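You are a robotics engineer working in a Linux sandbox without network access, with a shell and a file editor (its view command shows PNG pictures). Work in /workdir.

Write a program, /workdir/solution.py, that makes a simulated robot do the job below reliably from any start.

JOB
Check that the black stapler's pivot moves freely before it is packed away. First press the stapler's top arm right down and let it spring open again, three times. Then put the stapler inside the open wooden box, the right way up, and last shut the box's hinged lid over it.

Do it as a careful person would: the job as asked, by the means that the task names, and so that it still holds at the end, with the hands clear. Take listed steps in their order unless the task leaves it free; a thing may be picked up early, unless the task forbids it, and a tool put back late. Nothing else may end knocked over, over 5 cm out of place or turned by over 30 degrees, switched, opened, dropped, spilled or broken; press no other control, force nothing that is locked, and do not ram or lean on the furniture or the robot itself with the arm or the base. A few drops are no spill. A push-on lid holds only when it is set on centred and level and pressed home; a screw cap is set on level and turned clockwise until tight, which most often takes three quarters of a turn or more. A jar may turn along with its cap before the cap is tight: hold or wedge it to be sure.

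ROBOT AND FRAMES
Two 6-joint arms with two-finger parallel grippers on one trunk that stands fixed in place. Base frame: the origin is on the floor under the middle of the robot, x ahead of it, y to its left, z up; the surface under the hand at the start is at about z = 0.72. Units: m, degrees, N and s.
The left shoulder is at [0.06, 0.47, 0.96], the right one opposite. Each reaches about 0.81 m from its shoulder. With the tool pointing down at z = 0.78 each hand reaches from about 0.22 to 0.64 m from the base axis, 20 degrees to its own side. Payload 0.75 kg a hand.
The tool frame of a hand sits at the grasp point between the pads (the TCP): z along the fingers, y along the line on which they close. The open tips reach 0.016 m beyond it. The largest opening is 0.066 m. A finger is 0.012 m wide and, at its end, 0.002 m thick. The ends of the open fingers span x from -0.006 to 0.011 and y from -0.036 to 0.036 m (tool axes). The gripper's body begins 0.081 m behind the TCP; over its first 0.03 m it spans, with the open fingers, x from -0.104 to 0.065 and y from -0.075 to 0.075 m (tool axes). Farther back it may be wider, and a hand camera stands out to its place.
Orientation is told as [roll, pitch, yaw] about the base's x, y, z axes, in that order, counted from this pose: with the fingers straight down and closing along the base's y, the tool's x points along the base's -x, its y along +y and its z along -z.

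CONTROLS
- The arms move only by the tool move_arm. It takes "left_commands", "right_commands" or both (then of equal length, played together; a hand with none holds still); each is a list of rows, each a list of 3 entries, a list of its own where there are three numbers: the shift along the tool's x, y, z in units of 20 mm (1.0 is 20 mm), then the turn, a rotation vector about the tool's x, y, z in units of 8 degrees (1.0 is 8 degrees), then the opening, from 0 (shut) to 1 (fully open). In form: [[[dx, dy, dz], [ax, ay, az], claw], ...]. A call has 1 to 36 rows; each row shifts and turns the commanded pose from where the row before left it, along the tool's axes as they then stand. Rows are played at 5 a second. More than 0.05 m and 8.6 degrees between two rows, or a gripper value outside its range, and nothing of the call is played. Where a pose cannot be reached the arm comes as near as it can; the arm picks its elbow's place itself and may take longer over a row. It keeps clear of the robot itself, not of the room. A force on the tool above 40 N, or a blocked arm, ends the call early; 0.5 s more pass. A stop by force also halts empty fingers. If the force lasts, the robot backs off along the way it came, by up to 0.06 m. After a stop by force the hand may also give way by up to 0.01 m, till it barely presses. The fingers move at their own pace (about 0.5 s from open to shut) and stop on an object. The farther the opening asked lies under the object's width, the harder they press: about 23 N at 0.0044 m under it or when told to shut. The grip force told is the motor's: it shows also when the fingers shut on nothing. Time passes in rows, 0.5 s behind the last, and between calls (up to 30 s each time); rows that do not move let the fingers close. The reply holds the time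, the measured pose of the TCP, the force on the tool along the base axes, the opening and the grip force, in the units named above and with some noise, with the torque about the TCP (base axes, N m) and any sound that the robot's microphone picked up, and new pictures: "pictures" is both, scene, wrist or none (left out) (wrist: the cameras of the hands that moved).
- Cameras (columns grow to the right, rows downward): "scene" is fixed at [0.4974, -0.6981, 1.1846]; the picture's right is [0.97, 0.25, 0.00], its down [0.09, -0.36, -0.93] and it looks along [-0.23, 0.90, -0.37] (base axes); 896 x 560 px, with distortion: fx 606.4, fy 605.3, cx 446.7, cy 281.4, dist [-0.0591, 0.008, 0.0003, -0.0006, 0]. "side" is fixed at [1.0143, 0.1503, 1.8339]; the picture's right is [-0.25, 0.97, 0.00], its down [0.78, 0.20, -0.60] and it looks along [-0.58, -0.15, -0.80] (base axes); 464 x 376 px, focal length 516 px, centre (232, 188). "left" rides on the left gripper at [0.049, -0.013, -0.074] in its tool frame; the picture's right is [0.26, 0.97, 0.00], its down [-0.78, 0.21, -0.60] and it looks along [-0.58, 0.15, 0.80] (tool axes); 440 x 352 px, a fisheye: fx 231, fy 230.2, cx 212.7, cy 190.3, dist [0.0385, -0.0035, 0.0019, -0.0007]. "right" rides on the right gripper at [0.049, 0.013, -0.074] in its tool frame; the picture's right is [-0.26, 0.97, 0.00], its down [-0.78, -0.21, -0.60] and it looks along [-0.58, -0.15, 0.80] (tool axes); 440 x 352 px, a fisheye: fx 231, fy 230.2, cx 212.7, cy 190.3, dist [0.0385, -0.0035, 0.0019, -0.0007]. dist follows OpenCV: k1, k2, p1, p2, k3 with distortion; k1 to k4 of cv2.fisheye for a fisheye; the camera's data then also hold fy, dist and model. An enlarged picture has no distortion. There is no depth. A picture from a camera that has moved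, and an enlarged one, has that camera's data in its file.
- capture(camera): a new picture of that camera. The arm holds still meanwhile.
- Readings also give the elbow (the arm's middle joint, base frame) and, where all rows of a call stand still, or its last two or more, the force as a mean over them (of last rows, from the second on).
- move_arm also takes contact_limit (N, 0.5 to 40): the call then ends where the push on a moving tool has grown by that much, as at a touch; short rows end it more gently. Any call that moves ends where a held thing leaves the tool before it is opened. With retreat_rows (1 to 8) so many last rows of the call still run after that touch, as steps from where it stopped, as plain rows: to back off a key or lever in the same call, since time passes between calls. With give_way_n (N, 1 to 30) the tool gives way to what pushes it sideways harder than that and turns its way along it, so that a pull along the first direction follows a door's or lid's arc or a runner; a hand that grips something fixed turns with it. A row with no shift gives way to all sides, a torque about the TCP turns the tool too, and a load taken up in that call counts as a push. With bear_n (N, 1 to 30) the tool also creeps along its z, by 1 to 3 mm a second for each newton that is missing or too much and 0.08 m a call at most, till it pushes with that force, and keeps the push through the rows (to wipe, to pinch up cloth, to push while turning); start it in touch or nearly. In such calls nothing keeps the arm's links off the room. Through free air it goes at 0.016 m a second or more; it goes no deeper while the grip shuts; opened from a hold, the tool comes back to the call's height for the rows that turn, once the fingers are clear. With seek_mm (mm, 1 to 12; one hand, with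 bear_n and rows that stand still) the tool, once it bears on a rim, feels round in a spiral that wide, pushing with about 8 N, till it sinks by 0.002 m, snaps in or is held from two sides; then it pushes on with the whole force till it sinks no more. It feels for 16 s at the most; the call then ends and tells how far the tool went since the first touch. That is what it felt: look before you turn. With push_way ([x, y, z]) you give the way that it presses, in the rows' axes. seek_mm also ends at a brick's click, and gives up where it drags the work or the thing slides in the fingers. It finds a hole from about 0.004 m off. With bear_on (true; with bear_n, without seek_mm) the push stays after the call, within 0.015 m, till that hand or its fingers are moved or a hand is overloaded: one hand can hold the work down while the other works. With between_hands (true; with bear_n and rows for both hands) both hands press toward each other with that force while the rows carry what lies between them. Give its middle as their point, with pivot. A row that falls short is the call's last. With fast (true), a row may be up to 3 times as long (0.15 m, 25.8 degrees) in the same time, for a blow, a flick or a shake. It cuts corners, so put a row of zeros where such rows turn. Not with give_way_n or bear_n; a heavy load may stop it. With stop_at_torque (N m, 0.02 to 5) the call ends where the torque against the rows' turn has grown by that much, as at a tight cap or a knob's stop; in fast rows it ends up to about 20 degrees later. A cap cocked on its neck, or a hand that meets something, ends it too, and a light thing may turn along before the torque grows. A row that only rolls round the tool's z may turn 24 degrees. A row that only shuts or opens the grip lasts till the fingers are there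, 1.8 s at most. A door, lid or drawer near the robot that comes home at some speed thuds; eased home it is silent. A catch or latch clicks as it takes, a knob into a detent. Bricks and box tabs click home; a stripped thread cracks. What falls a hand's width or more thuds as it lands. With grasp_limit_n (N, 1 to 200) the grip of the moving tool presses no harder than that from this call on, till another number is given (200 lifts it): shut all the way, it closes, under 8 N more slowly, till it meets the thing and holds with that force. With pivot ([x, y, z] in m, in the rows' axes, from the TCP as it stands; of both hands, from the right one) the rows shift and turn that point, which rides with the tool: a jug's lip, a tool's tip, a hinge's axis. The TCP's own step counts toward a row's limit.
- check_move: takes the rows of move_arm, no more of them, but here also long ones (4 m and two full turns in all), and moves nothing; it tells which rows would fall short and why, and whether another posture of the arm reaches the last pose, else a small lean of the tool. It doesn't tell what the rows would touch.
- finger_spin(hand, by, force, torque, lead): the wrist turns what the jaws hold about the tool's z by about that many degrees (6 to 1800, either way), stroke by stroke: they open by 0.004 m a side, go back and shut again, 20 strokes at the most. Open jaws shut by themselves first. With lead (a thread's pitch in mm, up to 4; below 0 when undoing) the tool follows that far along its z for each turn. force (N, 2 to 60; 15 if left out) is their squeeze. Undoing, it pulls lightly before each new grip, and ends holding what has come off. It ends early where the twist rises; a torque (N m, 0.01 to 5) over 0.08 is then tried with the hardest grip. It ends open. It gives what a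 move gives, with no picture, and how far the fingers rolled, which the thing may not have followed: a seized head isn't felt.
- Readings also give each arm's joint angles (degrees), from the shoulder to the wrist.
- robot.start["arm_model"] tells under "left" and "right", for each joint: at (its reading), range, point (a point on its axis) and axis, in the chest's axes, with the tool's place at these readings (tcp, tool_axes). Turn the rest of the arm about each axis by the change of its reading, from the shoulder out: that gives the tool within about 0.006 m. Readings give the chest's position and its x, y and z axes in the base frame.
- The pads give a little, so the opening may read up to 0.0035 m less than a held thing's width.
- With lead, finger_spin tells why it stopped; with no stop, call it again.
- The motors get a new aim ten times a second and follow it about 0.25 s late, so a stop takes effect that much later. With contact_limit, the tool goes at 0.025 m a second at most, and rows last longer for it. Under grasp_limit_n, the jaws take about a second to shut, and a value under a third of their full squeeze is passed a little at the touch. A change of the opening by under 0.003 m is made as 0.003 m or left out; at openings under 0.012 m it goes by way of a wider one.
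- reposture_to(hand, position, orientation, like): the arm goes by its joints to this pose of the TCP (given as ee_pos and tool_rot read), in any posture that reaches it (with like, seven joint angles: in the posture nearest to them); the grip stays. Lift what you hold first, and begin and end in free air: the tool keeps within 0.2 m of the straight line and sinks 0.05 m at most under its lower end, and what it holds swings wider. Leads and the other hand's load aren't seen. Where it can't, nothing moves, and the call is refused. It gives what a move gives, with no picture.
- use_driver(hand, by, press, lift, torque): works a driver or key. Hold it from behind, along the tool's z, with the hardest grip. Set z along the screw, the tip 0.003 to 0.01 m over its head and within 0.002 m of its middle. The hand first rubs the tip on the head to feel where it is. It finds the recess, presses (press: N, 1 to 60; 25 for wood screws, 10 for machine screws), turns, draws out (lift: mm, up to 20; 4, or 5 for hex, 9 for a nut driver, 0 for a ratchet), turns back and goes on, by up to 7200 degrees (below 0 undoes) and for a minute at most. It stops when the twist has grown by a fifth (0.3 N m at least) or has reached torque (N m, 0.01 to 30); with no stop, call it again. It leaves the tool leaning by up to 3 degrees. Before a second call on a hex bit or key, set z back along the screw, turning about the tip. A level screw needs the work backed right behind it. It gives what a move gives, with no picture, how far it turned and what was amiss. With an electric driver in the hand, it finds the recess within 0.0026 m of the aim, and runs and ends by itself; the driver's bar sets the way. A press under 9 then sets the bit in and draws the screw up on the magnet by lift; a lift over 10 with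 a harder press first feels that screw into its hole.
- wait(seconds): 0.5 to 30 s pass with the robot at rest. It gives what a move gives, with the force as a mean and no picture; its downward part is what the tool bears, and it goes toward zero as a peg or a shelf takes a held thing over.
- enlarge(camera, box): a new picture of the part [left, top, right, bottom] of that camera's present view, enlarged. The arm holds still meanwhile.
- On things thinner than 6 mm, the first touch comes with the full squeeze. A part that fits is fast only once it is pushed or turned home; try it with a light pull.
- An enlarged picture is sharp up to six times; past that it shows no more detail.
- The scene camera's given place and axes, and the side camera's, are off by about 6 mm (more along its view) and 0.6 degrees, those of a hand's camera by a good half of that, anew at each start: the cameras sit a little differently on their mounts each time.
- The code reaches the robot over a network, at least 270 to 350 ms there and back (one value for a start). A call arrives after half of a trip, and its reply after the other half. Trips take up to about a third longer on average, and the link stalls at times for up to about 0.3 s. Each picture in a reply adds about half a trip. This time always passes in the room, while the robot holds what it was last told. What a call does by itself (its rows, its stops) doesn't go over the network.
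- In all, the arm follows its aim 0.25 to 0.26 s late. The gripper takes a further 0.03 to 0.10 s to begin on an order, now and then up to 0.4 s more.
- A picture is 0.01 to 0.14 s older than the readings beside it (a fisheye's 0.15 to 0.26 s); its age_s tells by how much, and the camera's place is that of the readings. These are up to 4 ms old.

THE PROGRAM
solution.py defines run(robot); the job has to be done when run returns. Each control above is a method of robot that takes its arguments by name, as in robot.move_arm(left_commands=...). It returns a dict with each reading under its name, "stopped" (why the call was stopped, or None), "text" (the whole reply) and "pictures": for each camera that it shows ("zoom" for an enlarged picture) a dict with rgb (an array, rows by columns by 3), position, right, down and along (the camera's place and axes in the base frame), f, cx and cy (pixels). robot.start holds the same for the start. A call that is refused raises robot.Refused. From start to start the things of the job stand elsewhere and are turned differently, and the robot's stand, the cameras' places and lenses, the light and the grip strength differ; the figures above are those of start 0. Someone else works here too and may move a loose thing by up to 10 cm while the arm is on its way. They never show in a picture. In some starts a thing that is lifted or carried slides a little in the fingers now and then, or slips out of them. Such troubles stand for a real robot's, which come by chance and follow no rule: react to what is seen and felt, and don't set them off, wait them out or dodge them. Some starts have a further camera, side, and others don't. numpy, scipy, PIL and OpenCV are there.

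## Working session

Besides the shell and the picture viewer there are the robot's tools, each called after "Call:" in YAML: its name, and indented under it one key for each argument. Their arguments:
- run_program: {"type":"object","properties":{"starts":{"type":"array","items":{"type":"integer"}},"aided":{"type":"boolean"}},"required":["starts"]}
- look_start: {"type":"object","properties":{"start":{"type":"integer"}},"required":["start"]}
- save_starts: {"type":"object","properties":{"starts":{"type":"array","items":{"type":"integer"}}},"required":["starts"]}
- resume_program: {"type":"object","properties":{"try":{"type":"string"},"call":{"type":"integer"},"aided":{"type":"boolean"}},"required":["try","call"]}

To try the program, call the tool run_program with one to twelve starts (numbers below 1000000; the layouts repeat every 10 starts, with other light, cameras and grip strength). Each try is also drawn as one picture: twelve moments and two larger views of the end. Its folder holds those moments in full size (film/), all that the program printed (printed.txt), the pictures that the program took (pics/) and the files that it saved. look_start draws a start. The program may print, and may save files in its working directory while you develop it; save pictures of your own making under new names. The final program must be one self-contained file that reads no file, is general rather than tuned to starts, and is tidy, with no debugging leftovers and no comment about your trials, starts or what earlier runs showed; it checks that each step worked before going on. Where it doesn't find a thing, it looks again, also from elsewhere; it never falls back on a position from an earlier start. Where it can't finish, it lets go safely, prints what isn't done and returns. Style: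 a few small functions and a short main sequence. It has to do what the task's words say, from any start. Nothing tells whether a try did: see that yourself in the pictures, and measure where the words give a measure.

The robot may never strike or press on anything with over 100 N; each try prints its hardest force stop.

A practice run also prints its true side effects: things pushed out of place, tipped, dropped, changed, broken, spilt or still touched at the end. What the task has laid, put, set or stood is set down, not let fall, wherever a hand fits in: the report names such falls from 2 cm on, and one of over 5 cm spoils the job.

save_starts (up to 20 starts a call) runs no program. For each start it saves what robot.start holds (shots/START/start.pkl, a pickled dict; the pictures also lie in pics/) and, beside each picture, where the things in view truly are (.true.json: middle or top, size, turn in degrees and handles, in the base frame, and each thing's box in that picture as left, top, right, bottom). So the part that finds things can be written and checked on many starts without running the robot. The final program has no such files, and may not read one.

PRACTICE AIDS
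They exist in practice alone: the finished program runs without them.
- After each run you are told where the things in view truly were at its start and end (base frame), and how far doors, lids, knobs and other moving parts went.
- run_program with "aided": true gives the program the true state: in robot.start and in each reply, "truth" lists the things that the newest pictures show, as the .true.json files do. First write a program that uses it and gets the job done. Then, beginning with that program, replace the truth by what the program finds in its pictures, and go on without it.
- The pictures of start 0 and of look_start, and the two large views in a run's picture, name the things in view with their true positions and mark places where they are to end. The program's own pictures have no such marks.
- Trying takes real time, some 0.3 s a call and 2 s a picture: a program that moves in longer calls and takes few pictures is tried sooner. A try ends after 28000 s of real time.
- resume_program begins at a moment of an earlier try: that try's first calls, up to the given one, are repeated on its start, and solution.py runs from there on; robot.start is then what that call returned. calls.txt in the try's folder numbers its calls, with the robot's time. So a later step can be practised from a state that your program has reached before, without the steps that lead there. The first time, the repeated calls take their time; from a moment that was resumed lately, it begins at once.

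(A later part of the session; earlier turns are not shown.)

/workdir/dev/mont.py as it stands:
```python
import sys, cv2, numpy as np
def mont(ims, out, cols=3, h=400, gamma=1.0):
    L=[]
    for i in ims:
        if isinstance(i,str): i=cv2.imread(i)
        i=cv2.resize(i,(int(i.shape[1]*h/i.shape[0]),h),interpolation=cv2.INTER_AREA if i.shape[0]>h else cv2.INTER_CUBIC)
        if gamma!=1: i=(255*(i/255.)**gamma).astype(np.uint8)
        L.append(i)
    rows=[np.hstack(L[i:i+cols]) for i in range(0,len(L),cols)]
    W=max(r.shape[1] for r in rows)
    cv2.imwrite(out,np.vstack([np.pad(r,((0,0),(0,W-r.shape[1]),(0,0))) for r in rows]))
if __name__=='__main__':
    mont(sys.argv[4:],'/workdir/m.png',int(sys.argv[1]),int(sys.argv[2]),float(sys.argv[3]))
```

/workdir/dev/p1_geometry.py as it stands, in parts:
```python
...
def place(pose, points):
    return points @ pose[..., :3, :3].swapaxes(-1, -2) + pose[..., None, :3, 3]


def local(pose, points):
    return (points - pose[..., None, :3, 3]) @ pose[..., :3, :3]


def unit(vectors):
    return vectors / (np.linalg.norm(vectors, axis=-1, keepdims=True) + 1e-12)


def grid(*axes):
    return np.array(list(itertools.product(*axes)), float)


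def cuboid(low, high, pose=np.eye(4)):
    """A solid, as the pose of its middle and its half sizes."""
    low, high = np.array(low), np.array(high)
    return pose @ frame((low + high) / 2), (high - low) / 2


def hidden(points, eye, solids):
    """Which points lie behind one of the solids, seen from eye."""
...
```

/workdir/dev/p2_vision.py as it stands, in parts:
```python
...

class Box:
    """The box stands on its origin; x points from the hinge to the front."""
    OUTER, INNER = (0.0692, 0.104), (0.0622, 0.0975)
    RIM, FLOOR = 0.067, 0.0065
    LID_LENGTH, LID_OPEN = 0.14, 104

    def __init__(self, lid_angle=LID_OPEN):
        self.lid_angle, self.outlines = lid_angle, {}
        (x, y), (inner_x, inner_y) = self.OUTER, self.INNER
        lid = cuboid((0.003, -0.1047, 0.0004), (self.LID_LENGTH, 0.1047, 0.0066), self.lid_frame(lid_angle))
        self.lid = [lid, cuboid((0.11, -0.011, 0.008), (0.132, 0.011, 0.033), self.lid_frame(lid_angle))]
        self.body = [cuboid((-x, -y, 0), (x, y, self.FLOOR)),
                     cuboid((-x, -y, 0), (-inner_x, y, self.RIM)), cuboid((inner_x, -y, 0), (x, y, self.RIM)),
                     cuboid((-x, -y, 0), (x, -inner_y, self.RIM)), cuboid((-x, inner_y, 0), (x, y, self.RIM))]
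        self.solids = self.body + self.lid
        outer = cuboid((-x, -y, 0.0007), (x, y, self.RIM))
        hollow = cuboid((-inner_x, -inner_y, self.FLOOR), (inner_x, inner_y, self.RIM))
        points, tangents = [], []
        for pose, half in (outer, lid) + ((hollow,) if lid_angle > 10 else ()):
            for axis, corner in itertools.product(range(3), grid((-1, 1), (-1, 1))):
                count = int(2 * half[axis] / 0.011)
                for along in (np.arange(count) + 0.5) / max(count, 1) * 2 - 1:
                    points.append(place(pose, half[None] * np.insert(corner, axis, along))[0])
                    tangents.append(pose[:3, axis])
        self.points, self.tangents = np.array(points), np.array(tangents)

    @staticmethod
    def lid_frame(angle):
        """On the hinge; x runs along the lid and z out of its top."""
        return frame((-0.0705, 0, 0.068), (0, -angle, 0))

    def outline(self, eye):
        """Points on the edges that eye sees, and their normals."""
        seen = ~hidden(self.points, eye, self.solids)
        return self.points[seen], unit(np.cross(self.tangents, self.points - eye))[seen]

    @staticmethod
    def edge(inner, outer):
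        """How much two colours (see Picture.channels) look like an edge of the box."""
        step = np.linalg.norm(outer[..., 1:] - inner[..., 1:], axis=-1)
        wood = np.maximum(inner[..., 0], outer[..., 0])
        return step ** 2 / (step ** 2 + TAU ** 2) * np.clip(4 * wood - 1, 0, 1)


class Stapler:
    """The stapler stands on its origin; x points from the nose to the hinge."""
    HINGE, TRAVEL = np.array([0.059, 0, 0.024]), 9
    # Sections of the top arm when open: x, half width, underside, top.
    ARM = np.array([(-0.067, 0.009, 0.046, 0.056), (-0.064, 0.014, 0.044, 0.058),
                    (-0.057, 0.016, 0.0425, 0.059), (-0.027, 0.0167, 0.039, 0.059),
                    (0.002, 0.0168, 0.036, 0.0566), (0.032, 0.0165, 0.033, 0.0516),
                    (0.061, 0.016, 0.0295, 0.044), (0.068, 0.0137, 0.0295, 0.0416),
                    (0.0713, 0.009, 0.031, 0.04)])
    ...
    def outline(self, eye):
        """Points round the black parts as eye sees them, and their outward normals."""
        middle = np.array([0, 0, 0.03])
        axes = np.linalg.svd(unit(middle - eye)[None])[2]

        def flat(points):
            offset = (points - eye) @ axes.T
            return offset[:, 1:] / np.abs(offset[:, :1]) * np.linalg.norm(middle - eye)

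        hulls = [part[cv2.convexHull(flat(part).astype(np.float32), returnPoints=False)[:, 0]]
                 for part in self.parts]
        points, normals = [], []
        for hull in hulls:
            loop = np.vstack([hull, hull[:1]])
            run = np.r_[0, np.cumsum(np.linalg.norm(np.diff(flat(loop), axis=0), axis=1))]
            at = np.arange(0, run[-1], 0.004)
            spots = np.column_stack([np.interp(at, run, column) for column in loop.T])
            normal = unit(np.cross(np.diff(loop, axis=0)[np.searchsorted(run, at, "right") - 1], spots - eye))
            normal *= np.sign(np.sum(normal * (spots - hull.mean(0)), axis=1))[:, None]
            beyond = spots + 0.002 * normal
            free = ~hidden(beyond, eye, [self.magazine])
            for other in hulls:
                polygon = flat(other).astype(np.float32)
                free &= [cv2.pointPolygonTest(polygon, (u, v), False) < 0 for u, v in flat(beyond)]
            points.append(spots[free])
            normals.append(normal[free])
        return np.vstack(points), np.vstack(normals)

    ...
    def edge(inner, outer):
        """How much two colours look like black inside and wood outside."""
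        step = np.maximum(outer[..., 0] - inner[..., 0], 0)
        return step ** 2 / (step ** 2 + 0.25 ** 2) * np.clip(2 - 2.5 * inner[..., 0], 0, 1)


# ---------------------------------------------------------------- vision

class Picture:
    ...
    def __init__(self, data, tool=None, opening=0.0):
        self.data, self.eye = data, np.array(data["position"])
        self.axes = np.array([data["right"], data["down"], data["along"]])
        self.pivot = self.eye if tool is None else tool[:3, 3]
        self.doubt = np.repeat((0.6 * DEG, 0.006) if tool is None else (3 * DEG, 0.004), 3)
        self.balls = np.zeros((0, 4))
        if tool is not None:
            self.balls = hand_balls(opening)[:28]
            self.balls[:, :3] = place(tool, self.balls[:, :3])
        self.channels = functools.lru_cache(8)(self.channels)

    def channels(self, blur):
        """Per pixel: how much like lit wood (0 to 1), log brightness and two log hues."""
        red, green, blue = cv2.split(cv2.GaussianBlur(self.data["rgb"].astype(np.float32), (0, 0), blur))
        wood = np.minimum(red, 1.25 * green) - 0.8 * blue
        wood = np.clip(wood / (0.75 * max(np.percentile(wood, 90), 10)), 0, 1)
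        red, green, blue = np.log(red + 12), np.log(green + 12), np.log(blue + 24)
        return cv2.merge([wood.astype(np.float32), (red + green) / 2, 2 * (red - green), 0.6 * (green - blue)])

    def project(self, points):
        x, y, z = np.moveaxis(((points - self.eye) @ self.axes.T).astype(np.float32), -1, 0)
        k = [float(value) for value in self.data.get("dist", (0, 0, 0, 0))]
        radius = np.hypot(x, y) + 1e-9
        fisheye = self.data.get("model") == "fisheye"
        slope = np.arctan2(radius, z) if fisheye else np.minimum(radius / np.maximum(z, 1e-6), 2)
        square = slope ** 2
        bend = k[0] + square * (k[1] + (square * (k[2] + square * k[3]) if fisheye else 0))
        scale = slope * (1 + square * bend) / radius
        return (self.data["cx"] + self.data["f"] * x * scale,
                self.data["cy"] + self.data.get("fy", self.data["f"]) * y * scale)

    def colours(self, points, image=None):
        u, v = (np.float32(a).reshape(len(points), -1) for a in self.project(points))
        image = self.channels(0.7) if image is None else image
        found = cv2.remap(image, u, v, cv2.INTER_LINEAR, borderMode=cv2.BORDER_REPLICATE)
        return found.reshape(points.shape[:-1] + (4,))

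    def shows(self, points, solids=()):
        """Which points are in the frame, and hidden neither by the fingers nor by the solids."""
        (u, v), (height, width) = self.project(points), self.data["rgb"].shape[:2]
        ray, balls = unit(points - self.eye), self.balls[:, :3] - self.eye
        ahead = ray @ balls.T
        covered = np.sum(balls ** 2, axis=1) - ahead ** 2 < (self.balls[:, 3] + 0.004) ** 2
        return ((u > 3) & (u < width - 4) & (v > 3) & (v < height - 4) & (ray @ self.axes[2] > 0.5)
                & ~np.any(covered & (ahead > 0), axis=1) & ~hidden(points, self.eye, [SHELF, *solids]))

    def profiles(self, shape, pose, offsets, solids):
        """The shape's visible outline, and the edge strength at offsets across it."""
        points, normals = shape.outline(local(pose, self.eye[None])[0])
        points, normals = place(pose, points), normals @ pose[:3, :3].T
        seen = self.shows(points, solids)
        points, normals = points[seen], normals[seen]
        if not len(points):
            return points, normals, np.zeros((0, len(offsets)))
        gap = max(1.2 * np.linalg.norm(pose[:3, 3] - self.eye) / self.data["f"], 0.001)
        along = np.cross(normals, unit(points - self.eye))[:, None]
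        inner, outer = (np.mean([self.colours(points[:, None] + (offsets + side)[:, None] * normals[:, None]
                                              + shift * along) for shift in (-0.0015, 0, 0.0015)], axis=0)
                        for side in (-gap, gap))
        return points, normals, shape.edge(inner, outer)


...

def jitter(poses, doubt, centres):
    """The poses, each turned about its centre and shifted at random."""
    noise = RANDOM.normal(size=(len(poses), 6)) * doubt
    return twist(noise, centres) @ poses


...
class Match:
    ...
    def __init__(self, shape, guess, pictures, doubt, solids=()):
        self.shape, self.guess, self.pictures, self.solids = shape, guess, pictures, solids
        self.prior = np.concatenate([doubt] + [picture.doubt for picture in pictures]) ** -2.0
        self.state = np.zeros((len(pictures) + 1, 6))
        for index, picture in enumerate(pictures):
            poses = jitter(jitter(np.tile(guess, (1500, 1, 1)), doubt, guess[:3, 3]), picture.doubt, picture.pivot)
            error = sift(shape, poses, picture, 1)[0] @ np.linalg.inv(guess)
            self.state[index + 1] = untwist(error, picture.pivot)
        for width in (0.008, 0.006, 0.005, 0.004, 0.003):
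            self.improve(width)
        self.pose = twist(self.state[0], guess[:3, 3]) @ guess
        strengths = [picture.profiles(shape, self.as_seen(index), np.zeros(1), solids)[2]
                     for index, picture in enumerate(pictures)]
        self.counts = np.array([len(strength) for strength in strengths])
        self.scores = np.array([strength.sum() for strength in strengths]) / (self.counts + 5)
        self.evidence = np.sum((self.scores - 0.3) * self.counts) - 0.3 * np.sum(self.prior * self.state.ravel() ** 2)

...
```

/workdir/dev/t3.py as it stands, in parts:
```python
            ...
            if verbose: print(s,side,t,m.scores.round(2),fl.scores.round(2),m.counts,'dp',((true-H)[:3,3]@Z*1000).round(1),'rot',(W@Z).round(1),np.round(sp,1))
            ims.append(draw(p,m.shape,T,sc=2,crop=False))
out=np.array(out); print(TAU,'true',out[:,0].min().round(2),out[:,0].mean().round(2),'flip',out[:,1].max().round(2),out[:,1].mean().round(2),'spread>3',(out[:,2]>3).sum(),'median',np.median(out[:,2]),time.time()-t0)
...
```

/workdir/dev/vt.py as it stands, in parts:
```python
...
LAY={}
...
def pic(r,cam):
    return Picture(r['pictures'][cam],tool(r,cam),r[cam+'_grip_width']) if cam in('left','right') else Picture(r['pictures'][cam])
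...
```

```bash
cd /workdir; export OMP_NUM_THREADS=1 OPENBLAS_NUM_THREADS=1; python3 dev/t3.py 0.12 v
```

```text
0 left w0 [0.64] [0.36] [183] dp [ -5.4 -16.3  15.3] rot [ 2.7  0.9 -1.6] [31.8  3.   0. ]
0 left w1 [0.6] [0.43] [199] dp [  6.  -15.5   3.8] rot [ 3.9  0.9 -1.3] [0. 0. 0.]
0 left w2 [0.68] [0.55] [213] dp [-2.5 -6.  -3.5] rot [ 2.4 -1.1 -1.7] [0. 0. 0.]
0 right w0 [0.64] [0.44] [240] dp [-1.6 -3.6 -2. ] rot [ 2.7 -0.5  2.1] [0. 0. 0.]
0 right w1 [0.63] [0.48] [241] dp [-0.9 -5.4 -2.4] rot [ 2.2 -0.4  1.1] [0. 0. 0.]
0 right w2 [0.61] [0.53] [236] dp [-15.5  -5.1   5.3] rot [ 2.1 -1.1  2. ] [1.  0.  0.5]
1 left w0 [0.65] [0.56] [224] dp [1.4 3.1 1.8] rot [ 3.7 -2.1  1.2] [0. 0. 0.]
1 left w1 [0.64] [0.57] [255] dp [ 0.6 -2.   5.5] rot [ 2.3 -1.6  0.5] [0. 0. 0.]
1 left w2 [0.59] [0.61] [172] dp [-5.7 -3.5  9.7] rot [ 3.7 -3.2  3. ] [0.  1.1 1. ]
1 right w0 [0.51] [0.56] [251] dp [-3.3  4.1  0.4] rot [0.4 1.6 0.3] [0.  0.  1.7]
1 right w1 [0.48] [0.56] [258] dp [-1.  -0.2 -0.1] rot [0.6 2.2 0.3] [0.7 2.5 0. ]
1 right w2 [0.54] [0.51] [218] dp [-5.   2.6 -2.3] rot [-0.3  1.   1.1] [0.2 0.6 0. ]
2 left w0 [0.66] [0.63] [259] dp [4.1 0.9 4.1] rot [-2.8 -2.4 -4.7] [0. 0. 0.]
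2 left w1 [0.69] [0.62] [262] dp [ 1.7 -4.1  7.2] rot [-0.1 -2.2 -3.8] [0. 0. 0.]
2 left w2 [0.67] [0.66] [180] dp [6.6 5.  9.3] rot [-3.2 -0.9 -5.1] [0.1 0.  0.1]
2 right w0 [0.62] [0.58] [220] dp [ 8.7 -9.4  0.9] rot [-4.7  1.   4.7] [0. 0. 0.]
2 right w1 [0.6] [0.62] [250] dp [12.3 -8.   4. ] rot [-5.4  1.8  4.7] [0.  0.2 0. ]
2 right w2 [0.67] [0.63] [212] dp [-5.8 -3.6 -5.9] rot [-5.6 -1.3  4.2] [0.  0.1 0. ]
3 left w0 [0.56] [0.56] [251] dp [ 1.  -0.4  1. ] rot [ 0.5 -0.3  0. ] [0. 0. 0.]
3 left w1 [0.55] [0.52] [241] dp [ 0.5 -2.8  2.3] rot [ 0.4 -0.   0.3] [0. 0. 0.]
3 left w2 [0.59] [0.6] [258] dp [ 6.6 -7.5  3.1] rot [1.2 0.6 1. ] [0.  1.  0.7]
3 right w0 [0.55] [0.39] [219] dp [6.1 5.5 1.2] rot [-1.1 -1.8 -1.6] [0. 0. 0.]
3 right w1 [0.59] [0.48] [260] dp [4.2 4.3 3.4] rot [-0.2 -1.8 -1. ] [0. 0. 0.]
3 right w2 [0.63] [0.5] [229] dp [3.9 6.3 2.2] rot [-1.3 -1.9 -1.7] [0. 0. 0.]
5 left w0 [0.54] [0.59] [281] dp [-2.8  1.1  2.5] rot [-0.3  2.1  3.9] [0.7 0.8 0. ]
5 left w1 [0.62] [0.55] [256] dp [-1.1  6.8 -0.6] rot [-1.5  2.   3.2] [0.  0.  0.8]
5 left w2 [0.63] [0.55] [261] dp [-1.5  5.9 -2.2] rot [-2.3  1.3  2.3] [0.  0.4 0. ]
5 right w0 [0.66] [0.62] [225] dp [-1.2  4.7  9.3] rot [-0.3 -2.5  0.4] [0. 0. 0.]
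5 right w1 [0.66] [0.54] [244] dp [-4.6  3.3 12.1] rot [-0.3 -2.1  0.6] [0. 0. 0.]
5 right w2 [0.65] [0.5] [234] dp [ 0.  -0.2 11.4] rot [ 0.5 -2.3  0.9] [0. 0. 0.]
8 left w0 [0.58] [0.54] [219] dp [-7.9  2.2 -5.4] rot [2.  1.1 1.8] [0.  0.5 0.6]
8 left w1 [0.61] [0.6] [252] dp [-0.3  4.  -0.3] rot [0.  3.3 2. ] [0. 0. 0.]
8 left w2 [0.59] [0.58] [244] dp [-5.4  0.6  0.8] rot [-0.7  2.6  1. ] [1.1 0.  0.6]
8 right w0 [0.54] [0.55] [223] dp [ 4.4  1.3 -3.6] rot [-1.1 -1.   6.8] [0.3 1.  0. ]
8 right w1 [0.53] [0.48] [258] dp [ 4.3  3.1 -1. ] rot [-3.4 -1.1  6.4] [0. 0. 0.]
8 right w2 [0.59] [0.58] [264] dp [ 5.7 -1.7 -1.6] rot [-0.9  0.1  6.8] [0.1 0.8 0. ]
0.12 true 0.48 0.61 flip 0.66 0.54 spread>3 1 median 0.03675311507966604 17.22905945777893
```

```bash
cd /workdir; export OMP_NUM_THREADS=1 OPENBLAS_NUM_THREADS=1; sed -i 's/ims.append(draw(p,m.shape,T,sc=2,crop=False))/ims.append(draw(p,m.shape,T,sc=3,crop=False)[:800,200:1150])/; s/mont(ims\[:12\],.m.png.,4,390)/mont([ims[i] for i in (0,8,9,24,5,17)],"m.png",3,560)/' dev/t3.py; python3 dev/t3.py 0.12
```

```text
0.12 true 0.48 0.61 flip 0.66 0.54 spread>3 1 median 0.03675311507966604 15.224914789199829
```

View /workdir/m.png

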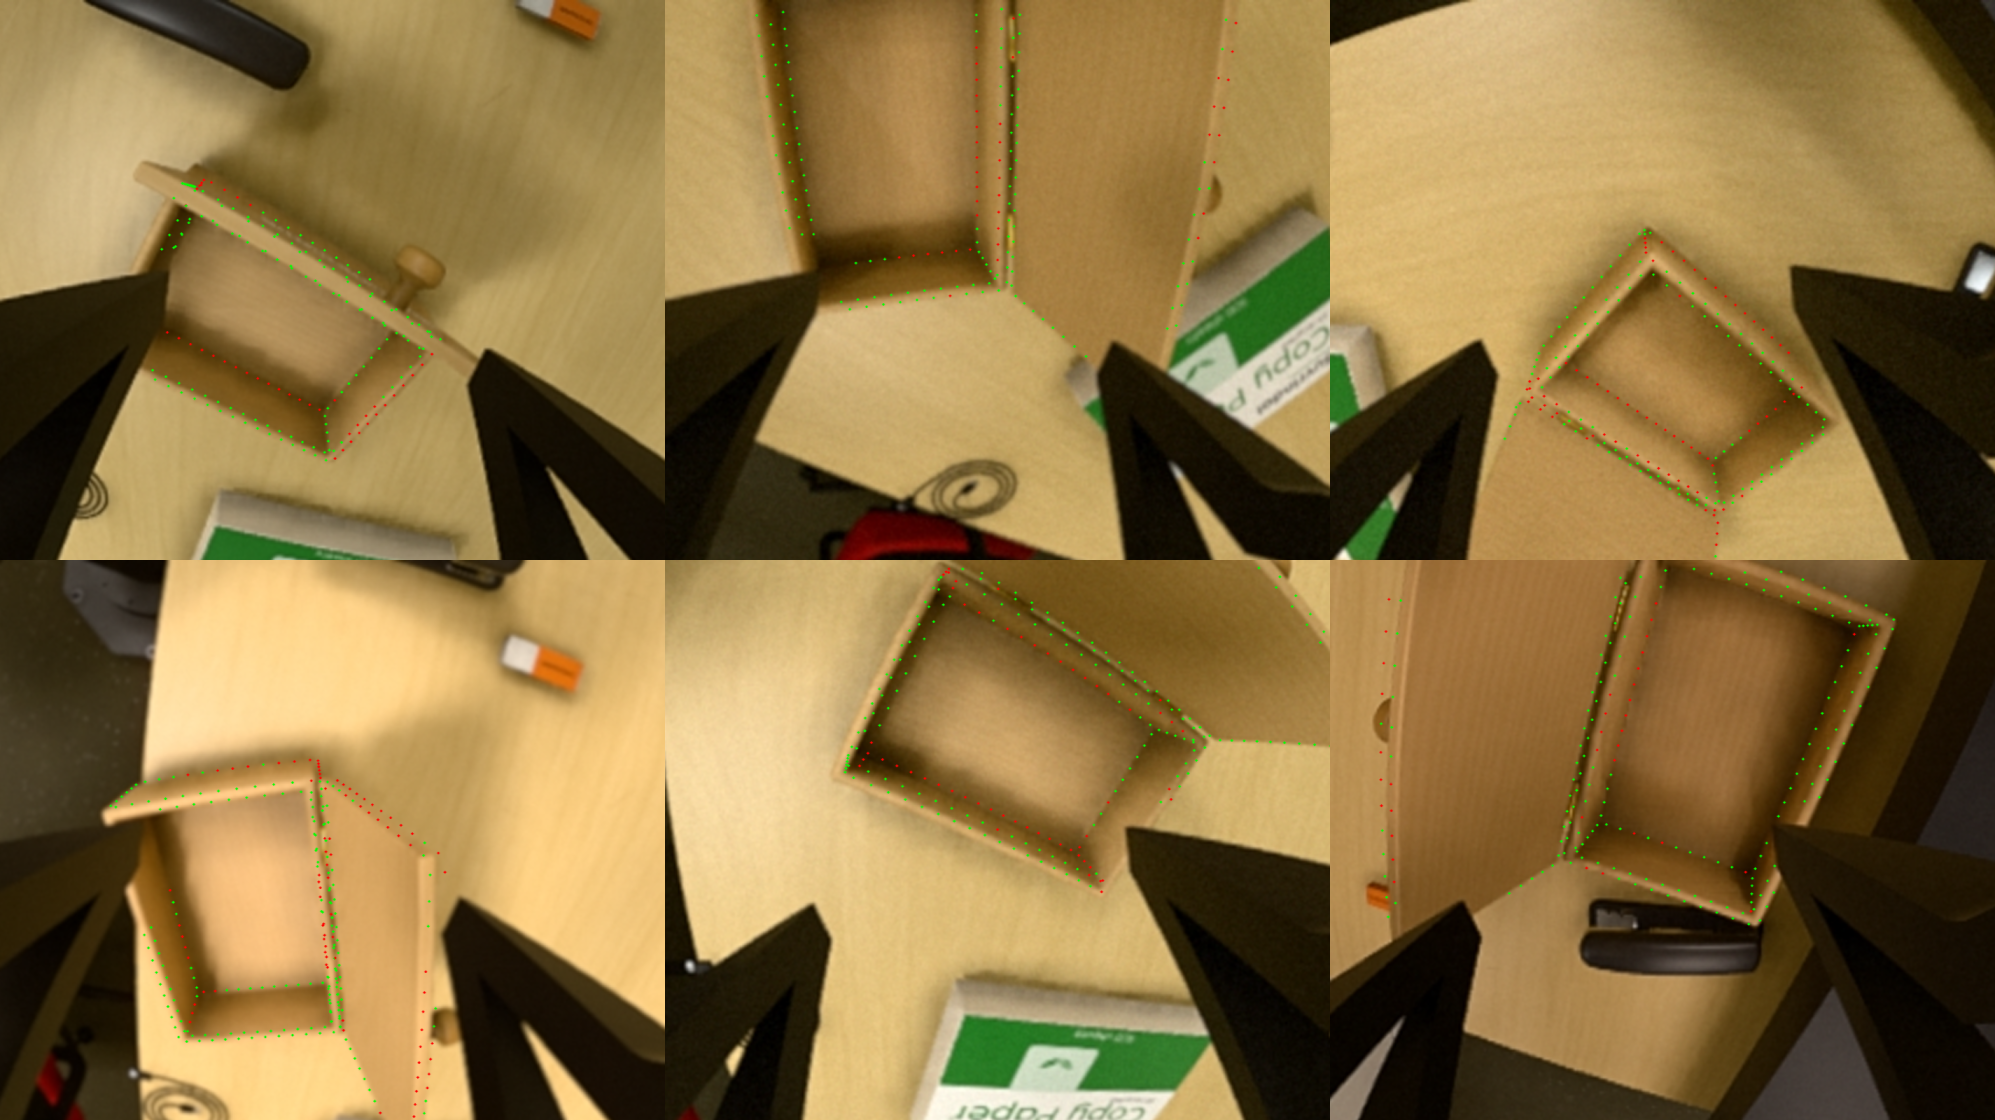

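```bash
cd /workdir; cat > dev/t4.py <<'E'
exec(open('/workdir/dev/vt.py').read())
ims=[]
def hue(rgb):
    r,g,b=cv2.split(np.log(cv2.GaussianBlur(rgb.astype(np.float32),(0,0),.9)+12))
    out=[]
    for h in (r-g, r-g-.25*(g-b)):
        w=np.minimum(rgb[...,0],1.25*rgb[...,1])-.8*rgb[...,2]; m=np.median(h[w>np.percentile(w,80)])
        out.append(cv2.cvtColor(np.clip(90+(h-m)*900,0,255).astype(np.uint8),cv2.COLOR_GRAY2BGR))
    return out
for s,cam in((7,'scene'),(25,'scene'),(36,'scene'),(1,'right'),(5,'right'),(22,'right')):
    r=pickle.load(open(f'shots/{s}/start.pkl','rb')); p=pic(r,cam); u,v=p.project(LAY[s%10,'block box'][None,:3,3]+[0,0,.06])
    for im in [p.data['rgb'][...,::-1].copy()]+hue(p.data['rgb']): ims.append(cv2.getRectSubPix(im,(300,300),(float(u[0]),float(v[0]))))
mont(ims,'m.png',6,300)
E
python3 dev/t4.py
```

```text
(no output)
```

View /workdir/m.png

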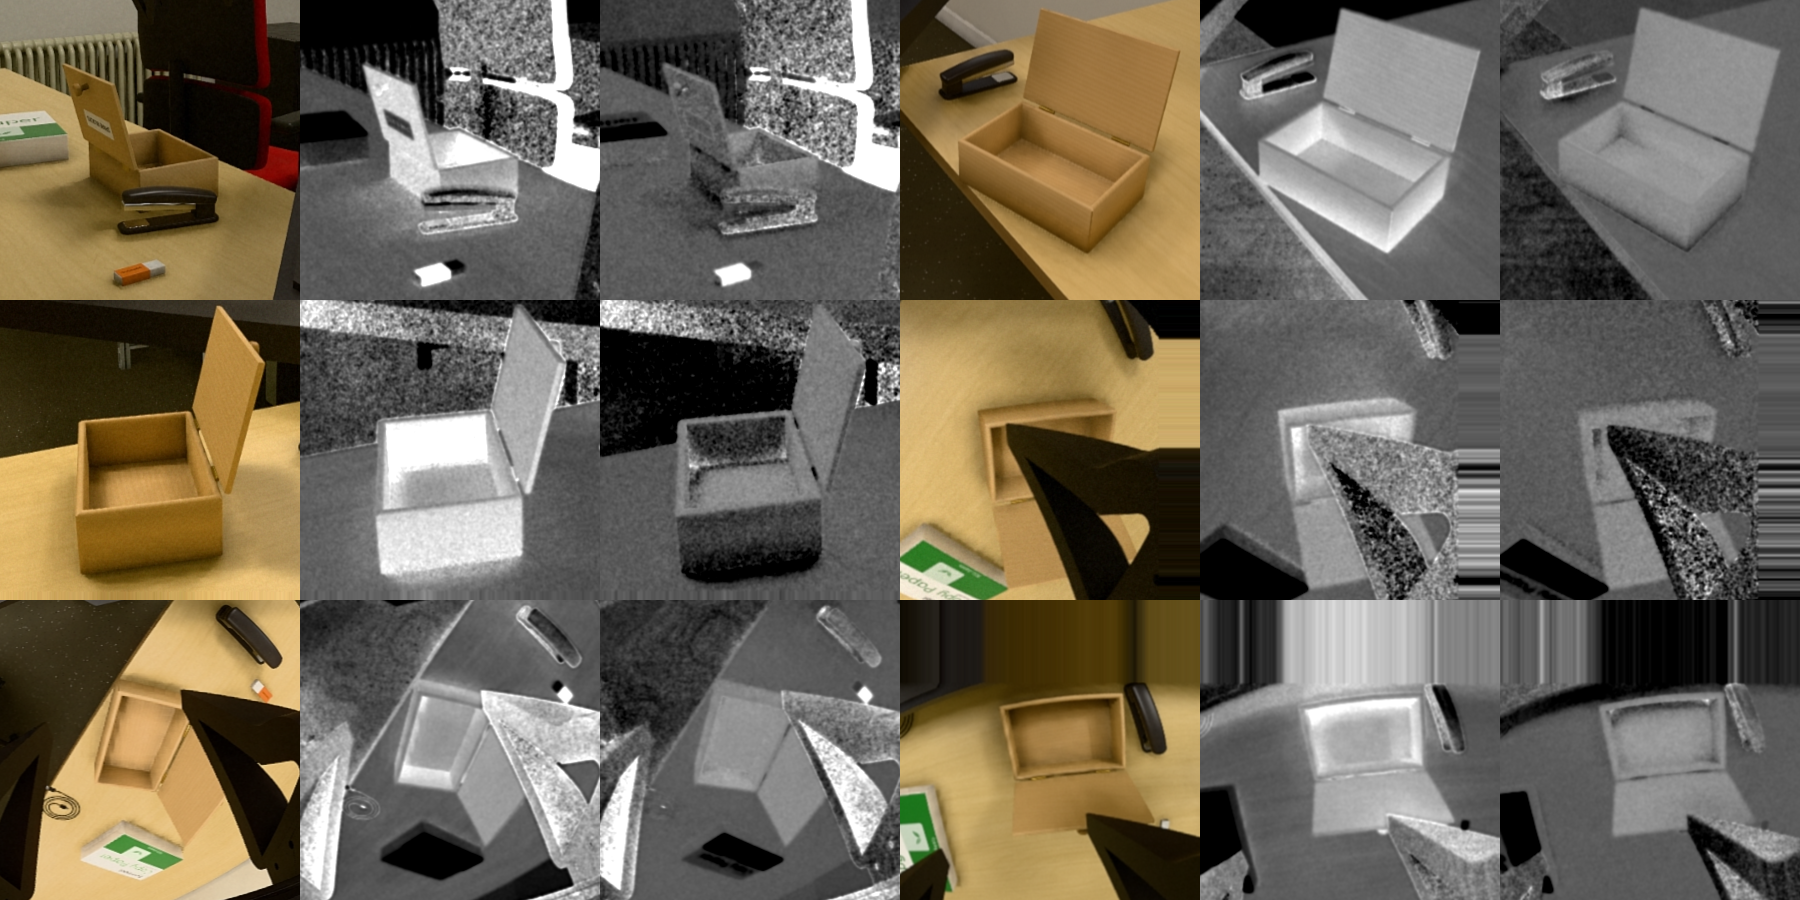

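```bash
cd /workdir && python3 - <<'E'
s=open('dev/p2_vision.py').read()
a=s.index('        outer = cuboid((-x, -y, 0.0007)'); b=s.index('    @staticmethod\n    def lid_frame')
s=s[:a]+'''        self.hull = [cuboid((-x, -y, 0.0007), (x, y, self.RIM)), lid]
        self.edges = np.vstack([edge_points(solid) for solid in self.hull])
        self.mouth = edge_points(cuboid((-inner_x, -inner_y, 0), (inner_x, inner_y, self.RIM)))
        self.mouth = self.mouth[self.mouth[:, 2] > self.RIM - 0.001]

'''+s[b:]
a=s.index('    def outline(self, eye):\n        """Points on the edges'); b=s.index('class Stapler:')
s=s[:a]+'''    def outline(self, eye):
        """Rows of point, outward normal and cue: the silhouette, and the rim's inner edge."""
        points, tangents = self.edges[:, :3], self.edges[:, 3:]
        normals = unit(np.cross(tangents, points - eye))
        left, right = (hidden(eye + 5 * (points + side * normals - eye), eye, self.hull) for side in (-0.003, 0.003))
        silhouette = np.column_stack([points, normals * np.where(left, 1, -1)[:, None], np.full(len(points), ORANGE)])
        points, tangents = self.mouth[:, :3], self.mouth[:, 3:]
        normals = unit(np.cross(tangents, points - eye))
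        normals *= np.sign(np.sum(normals * np.cross(tangents, np.cross(tangents, points * (1, 1, 0))), axis=1))[:, None]
        rim = np.column_stack([points, normals, np.full(len(points), BRIGHT)])
        return np.vstack([silhouette[left != right], rim[~hidden(points, eye, self.lid)]])


'''+s[b:]
a=s.index('    @staticmethod\n    def edge(inner, outer):\n        """How much two colours look like black'); b=s.index('# ---------------------------------------------------------------- vision')
s=s[:a].rstrip()+'\n\n\n'+s[b:]
s=s.replace('''"""Points round the black parts as eye sees them, and their outward normals."""''','''"""Rows of point, outward normal and cue, round the black parts as eye sees them."""''')
s=s.replace("        points, normals = [], []\n        for hull","        rows = []\n        for hull")
s=s.replace("""            points.append(spots[free])
            normals.append(normal[free])
        return np.vstack(points), np.vstack(normals)""","""            rows.append(np.column_stack([spots, normal, np.full(len(spots), BLACK)])[free])
        return np.vstack(rows)""")
s=s.replace('''class Box:''','''BLACK, ORANGE, BRIGHT = range(3)  # what marks the inner side of an outline


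def edge_points(solid, spacing=0.007):
    """Rows of point and direction along a cuboid's edges."""
    pose, half = solid
    rows = []
    for axis, corner in itertools.product(range(3), grid((-1, 1), (-1, 1))):
        count = int(2 * half[axis] / spacing)
        for along in (np.arange(count) + 0.5) / max(count, 1) * 2 - 1:
            rows.append(np.r_[place(pose, half[None] * np.insert(corner, axis, along))[0], pose[:3, axis]])
    return np.array(rows)


class Box:''')
a=s.index('    def channels(self, blur)'); b=s.index('    def project(')
s=s[:a]+'''    def cues(self, blur):
        """Per pixel, how far from BLACK, ORANGE and BRIGHT it is (0 to 1), judged against the table."""
        red, green, blue = cv2.split(cv2.GaussianBlur(self.data["rgb"].astype(np.float32), (0, 0), 0.7))
        wood = np.minimum(red, 1.25 * green) - 0.8 * blue
        wood /= max(np.percentile(wood, 90), 10)
        hue, lit = np.log((red + 12) / (green + 12)), wood >= min(0.7, wood.max())
        orange = np.clip((hue - np.percentile(hue[lit], 25) - 0.01) / 0.1, 0, 1) * np.clip(5 * wood - 0.75, 0, 1)
        image = np.dstack([wood / 0.75, 1 - orange, 1.5 - 1.7 * green / np.median(green[lit])])
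        return cv2.GaussianBlur(np.clip(image, 0, 1).astype(np.float32), (0, 0), blur)

'''+s[b:]
s=s.replace("self.channels = functools.lru_cache(8)(self.channels)","self.cues = functools.lru_cache(8)(self.cues)")
a=s.index('    def colours('); b=s.index('    def shows(')
s=s[:a]+'''    def sample(self, points, cue, blur=0.1):
        u, v = (np.float32(a).reshape(len(points), -1) for a in self.project(points))
        found = cv2.remap(self.cues(blur), u, v, cv2.INTER_LINEAR, borderMode=cv2.BORDER_REPLICATE)
        return np.choose(cue.astype(int), np.moveaxis(found.reshape(points.shape), -1, 0))

'''+s[b:]
a=s.index('    def profiles('); b=s.index('def jitter(')
s=s[:a]+'''    def profiles(self, shape, pose, offsets, solids=()):
        """The shape's visible outline, its normals, and the edge strength at offsets across it."""
        outline = shape.outline(local(pose, self.eye[None])[0])
        outline = outline[self.shows(place(pose, outline[:, :3]), solids)]
        points, normals = place(pose, outline[:, :3]), outline[:, 3:6] @ pose[:3, :3].T
        if not len(points):
            return points, normals, np.zeros((0, len(offsets)))
        gap = np.maximum(1.3 * np.linalg.norm(points - self.eye, axis=1, keepdims=True) / self.data["f"], 0.001)
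        along = np.cross(normals, unit(points - self.eye)) * gap
        inner, outer = (np.mean([self.sample((points + shift * along)[:, None]
                                             + (offsets + side)[..., None] * normals[:, None], outline[:, 6:])
                                 for shift in (-1, 0, 1)], axis=0) for side in (-gap, gap))
        return points, normals, edge_strength(inner, outer)


def edge_strength(inner, outer):
    step = np.maximum(outer - inner, 0)
    return step ** 2 / (step ** 2 + 0.25 ** 2) * np.clip(2 - 2 * inner, 0, 1)


def rate(shape, poses, picture, gap):
    """Rough outline scores of many poses, tolerant by gap."""
    eyes = local(poses, picture.eye[None])[:, 0]
    size = 1.2 ** np.round(np.log(np.median(np.linalg.norm(eyes, axis=1))) / np.log(1.2))
    keys, index = np.unique(np.round(unit(eyes) * 6).astype(int), axis=0, return_inverse=True)
    for key in map(tuple, keys):
        if (key, size) not in shape.outlines:
            outline = shape.outline(unit(np.array(key) + 0.01) * size)
            shape.outlines[key, size] = outline[np.linspace(0, len(outline) - 1, 64).astype(int)]
    table = np.array([shape.outlines[tuple(key), size] for key in keys])
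    blur = round(max(0.1, 0.3 * gap * picture.data["f"] / size), 1)
    scores = []
    for start in range(0, len(poses), 4000):
        some, outline = poses[start:start + 4000], table[index.ravel()[start:start + 4000]]
        inner, outer = (picture.sample(place(some, outline[..., :3] + side * outline[..., 3:6]), outline[..., 6], blur)
                        for side in (-gap, gap))
        scores.append(edge_strength(inner, outer).mean(1))
    return np.concatenate(scores)


'''+s[b:]
s=s.replace("np.zeros(1), solids)[2]\n","np.array([-0.0007, 0, 0.0007]), solids)[2].max(1)\n")
open('dev/p2_vision.py','w').write(s)
E
export OMP_NUM_THREADS=1 OPENBLAS_NUM_THREADS=1; python3 dev/t3.py 0 v
```

```text
0 left w0 [0.62] [0.33] [170] dp [ 1.9 -7.3 -5.6] rot [ 2.1 -0.7 -1.9] [0. 0. 0.]
0 left w1 [0.61] [0.29] [203] dp [ 4.8 -4.1 -2.4] rot [ 2.1 -0.3 -2.6] [0.  0.1 9.3]
0 left w2 [0.56] [0.3] [186] dp [ 0.4 -0.1 -3.5] rot [ 1.  -0.3 -2.2] [0.1 0.  0.1]
0 right w0 [0.55] [0.38] [314] dp [0.1 0.1 0.7] rot [2.  0.1 1.5] [0.  4.7 0. ]
0 right w1 [0.54] [0.34] [315] dp [-0.8 -2.  -1.2] rot [ 1.5 -0.4  0.5] [0. 0. 0.]
0 right w2 [0.5] [0.3] [268] dp [ 4.1 -1.8 11.9] rot [1.5 3.  1.5] [0. 0. 0.]
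1 left w0 [0.51] [0.47] [296] dp [-1.4  1.2  3. ] rot [ 4.1 -2.6  1.3] [0.3 0.1 0. ]
1 left w1 [0.54] [0.43] [376] dp [-2.8 -1.7  3.6] rot [ 2.2 -2.6  0.3] [0.5 1.5 0. ]
1 left w2 [0.47] [0.42] [196] dp [3.8 1.7 4.2] rot [ 2.  -1.9  2.2] [0. 0. 0.]
1 right w0 [0.5] [0.55] [322] dp [-5.   0.2 -5. ] rot [0.2 0.6 1. ] [0. 0. 0.]
1 right w1 [0.52] [0.46] [340] dp [-4.  -2.7 -4.7] rot [0.1 0.7 1.1] [0. 0. 0.]
1 right w2 [0.6] [0.48] [263] dp [-1.8 -3.9 -2.2] rot [1.  1.4 0.8] [0. 0. 0.]
2 left w0 [0.48] [0.38] [309] dp [ -0.2 -10.7  -1.1] rot [-0.2 -3.6 -4.1] [0. 0. 0.]
2 left w1 [0.52] [0.41] [316] dp [ -3.2 -11.2   0.1] rot [ 1.8 -3.9 -3.4] [0. 0. 0.]
2 left w2 [0.6] [0.48] [213] dp [ 0.5 -8.8  2.8] rot [-0.2 -2.6 -4. ] [0. 0. 0.]
2 right w0 [0.54] [0.46] [304] dp [ 6.2 -6.6 -4.1] rot [-5.6 -0.1  4.3] [1.6 1.9 0. ]
2 right w1 [0.59] [0.53] [348] dp [ 5.4 -1.3 -2.5] rot [-6.9 -0.7  3.8] [0. 0. 0.]
2 right w2 [0.47] [0.39] [210] dp [ 0.9 -6.  -0.7] rot [-4.3  0.6  3.9] [0. 0. 0.]
3 left w0 [0.53] [0.37] [291] dp [ 1.6 -2.4  0.9] rot [ 0.8 -0.1  0.3] [4.7 0.  2.4]
3 left w1 [0.5] [0.33] [273] dp [ 0.1 -3.3  0.7] rot [ 0.8 -0.2 -0.1] [0. 0. 0.]
3 left w2 [0.5] [0.39] [317] dp [ 1.3 -4.8 -2.2] rot [ 1.  -0.9  0. ] [0. 0. 0.]
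3 right w0 [0.55] [0.41] [305] dp [ 2.7  6.  -0.7] rot [-1.2 -2.5 -1.4] [0. 0. 0.]
3 right w1 [0.6] [0.5] [360] dp [1.9 6.1 2.7] rot [-0.7 -2.4 -1. ] [0. 0. 0.]
3 right w2 [0.61] [0.51] [319] dp [1.5 3.9 0.5] rot [-0.9 -2.4 -1.4] [0. 0. 0.]
5 left w0 [0.56] [0.45] [248] dp [-5.5  6.2 -4.1] rot [-0.8  0.9  2.7] [0.  0.3 0.2]
5 left w1 [0.58] [0.43] [276] dp [-1.9 10.3 -5.2] rot [-3.   1.1  2.8] [0. 0. 0.]
5 left w2 [0.51] [0.39] [275] dp [-1.3  4.1 -1.4] rot [-1.9  0.9  2.9] [0. 0. 0.]
5 right w0 [0.53] [0.48] [309] dp [-3.9  6.9  9.6] rot [-0.6 -2.9  0.4] [0. 0. 0.]
5 right w1 [0.56] [0.41] [340] dp [-6.4  5.4 11.7] rot [-0.6 -2.5  0.5] [0. 0. 0.]
5 right w2 [0.55] [0.35] [334] dp [ 8.4  1.5 14.1] rot [-0.2  0.2  1.1] [0. 0. 0.]
8 left w0 [0.54] [0.39] [282] dp [-7.4  7.  -3.2] rot [1.  1.2 1.1] [0. 0. 0.]
8 left w1 [0.53] [0.38] [324] dp [-1.6 10.9 -2.8] rot [-0.6  2.5  0.4] [0. 0. 0.]
8 left w2 [0.42] [0.3] [285] dp [-6.1 17.3 -4.9] rot [-4.   2.5  0.7] [0. 0. 0.]
8 right w0 [0.44] [0.44] [312] dp [ 0.6  1.7 -4.3] rot [-1.4 -1.7  6.6] [0. 0. 0.]
8 right w1 [0.48] [0.39] [358] dp [ 3.5  3.5 -1. ] rot [-3.5 -1.3  6.3] [0. 0. 0.]
8 right w2 [0.47] [0.39] [313] dp [11.  -5.1  1. ] rot [-0.1  1.6  6.8] [0. 0. 0.]
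0.0 true 0.42 0.53 flip 0.55 0.41 spread>3 3 median 0.010144191047367015 16.068870782852173
```

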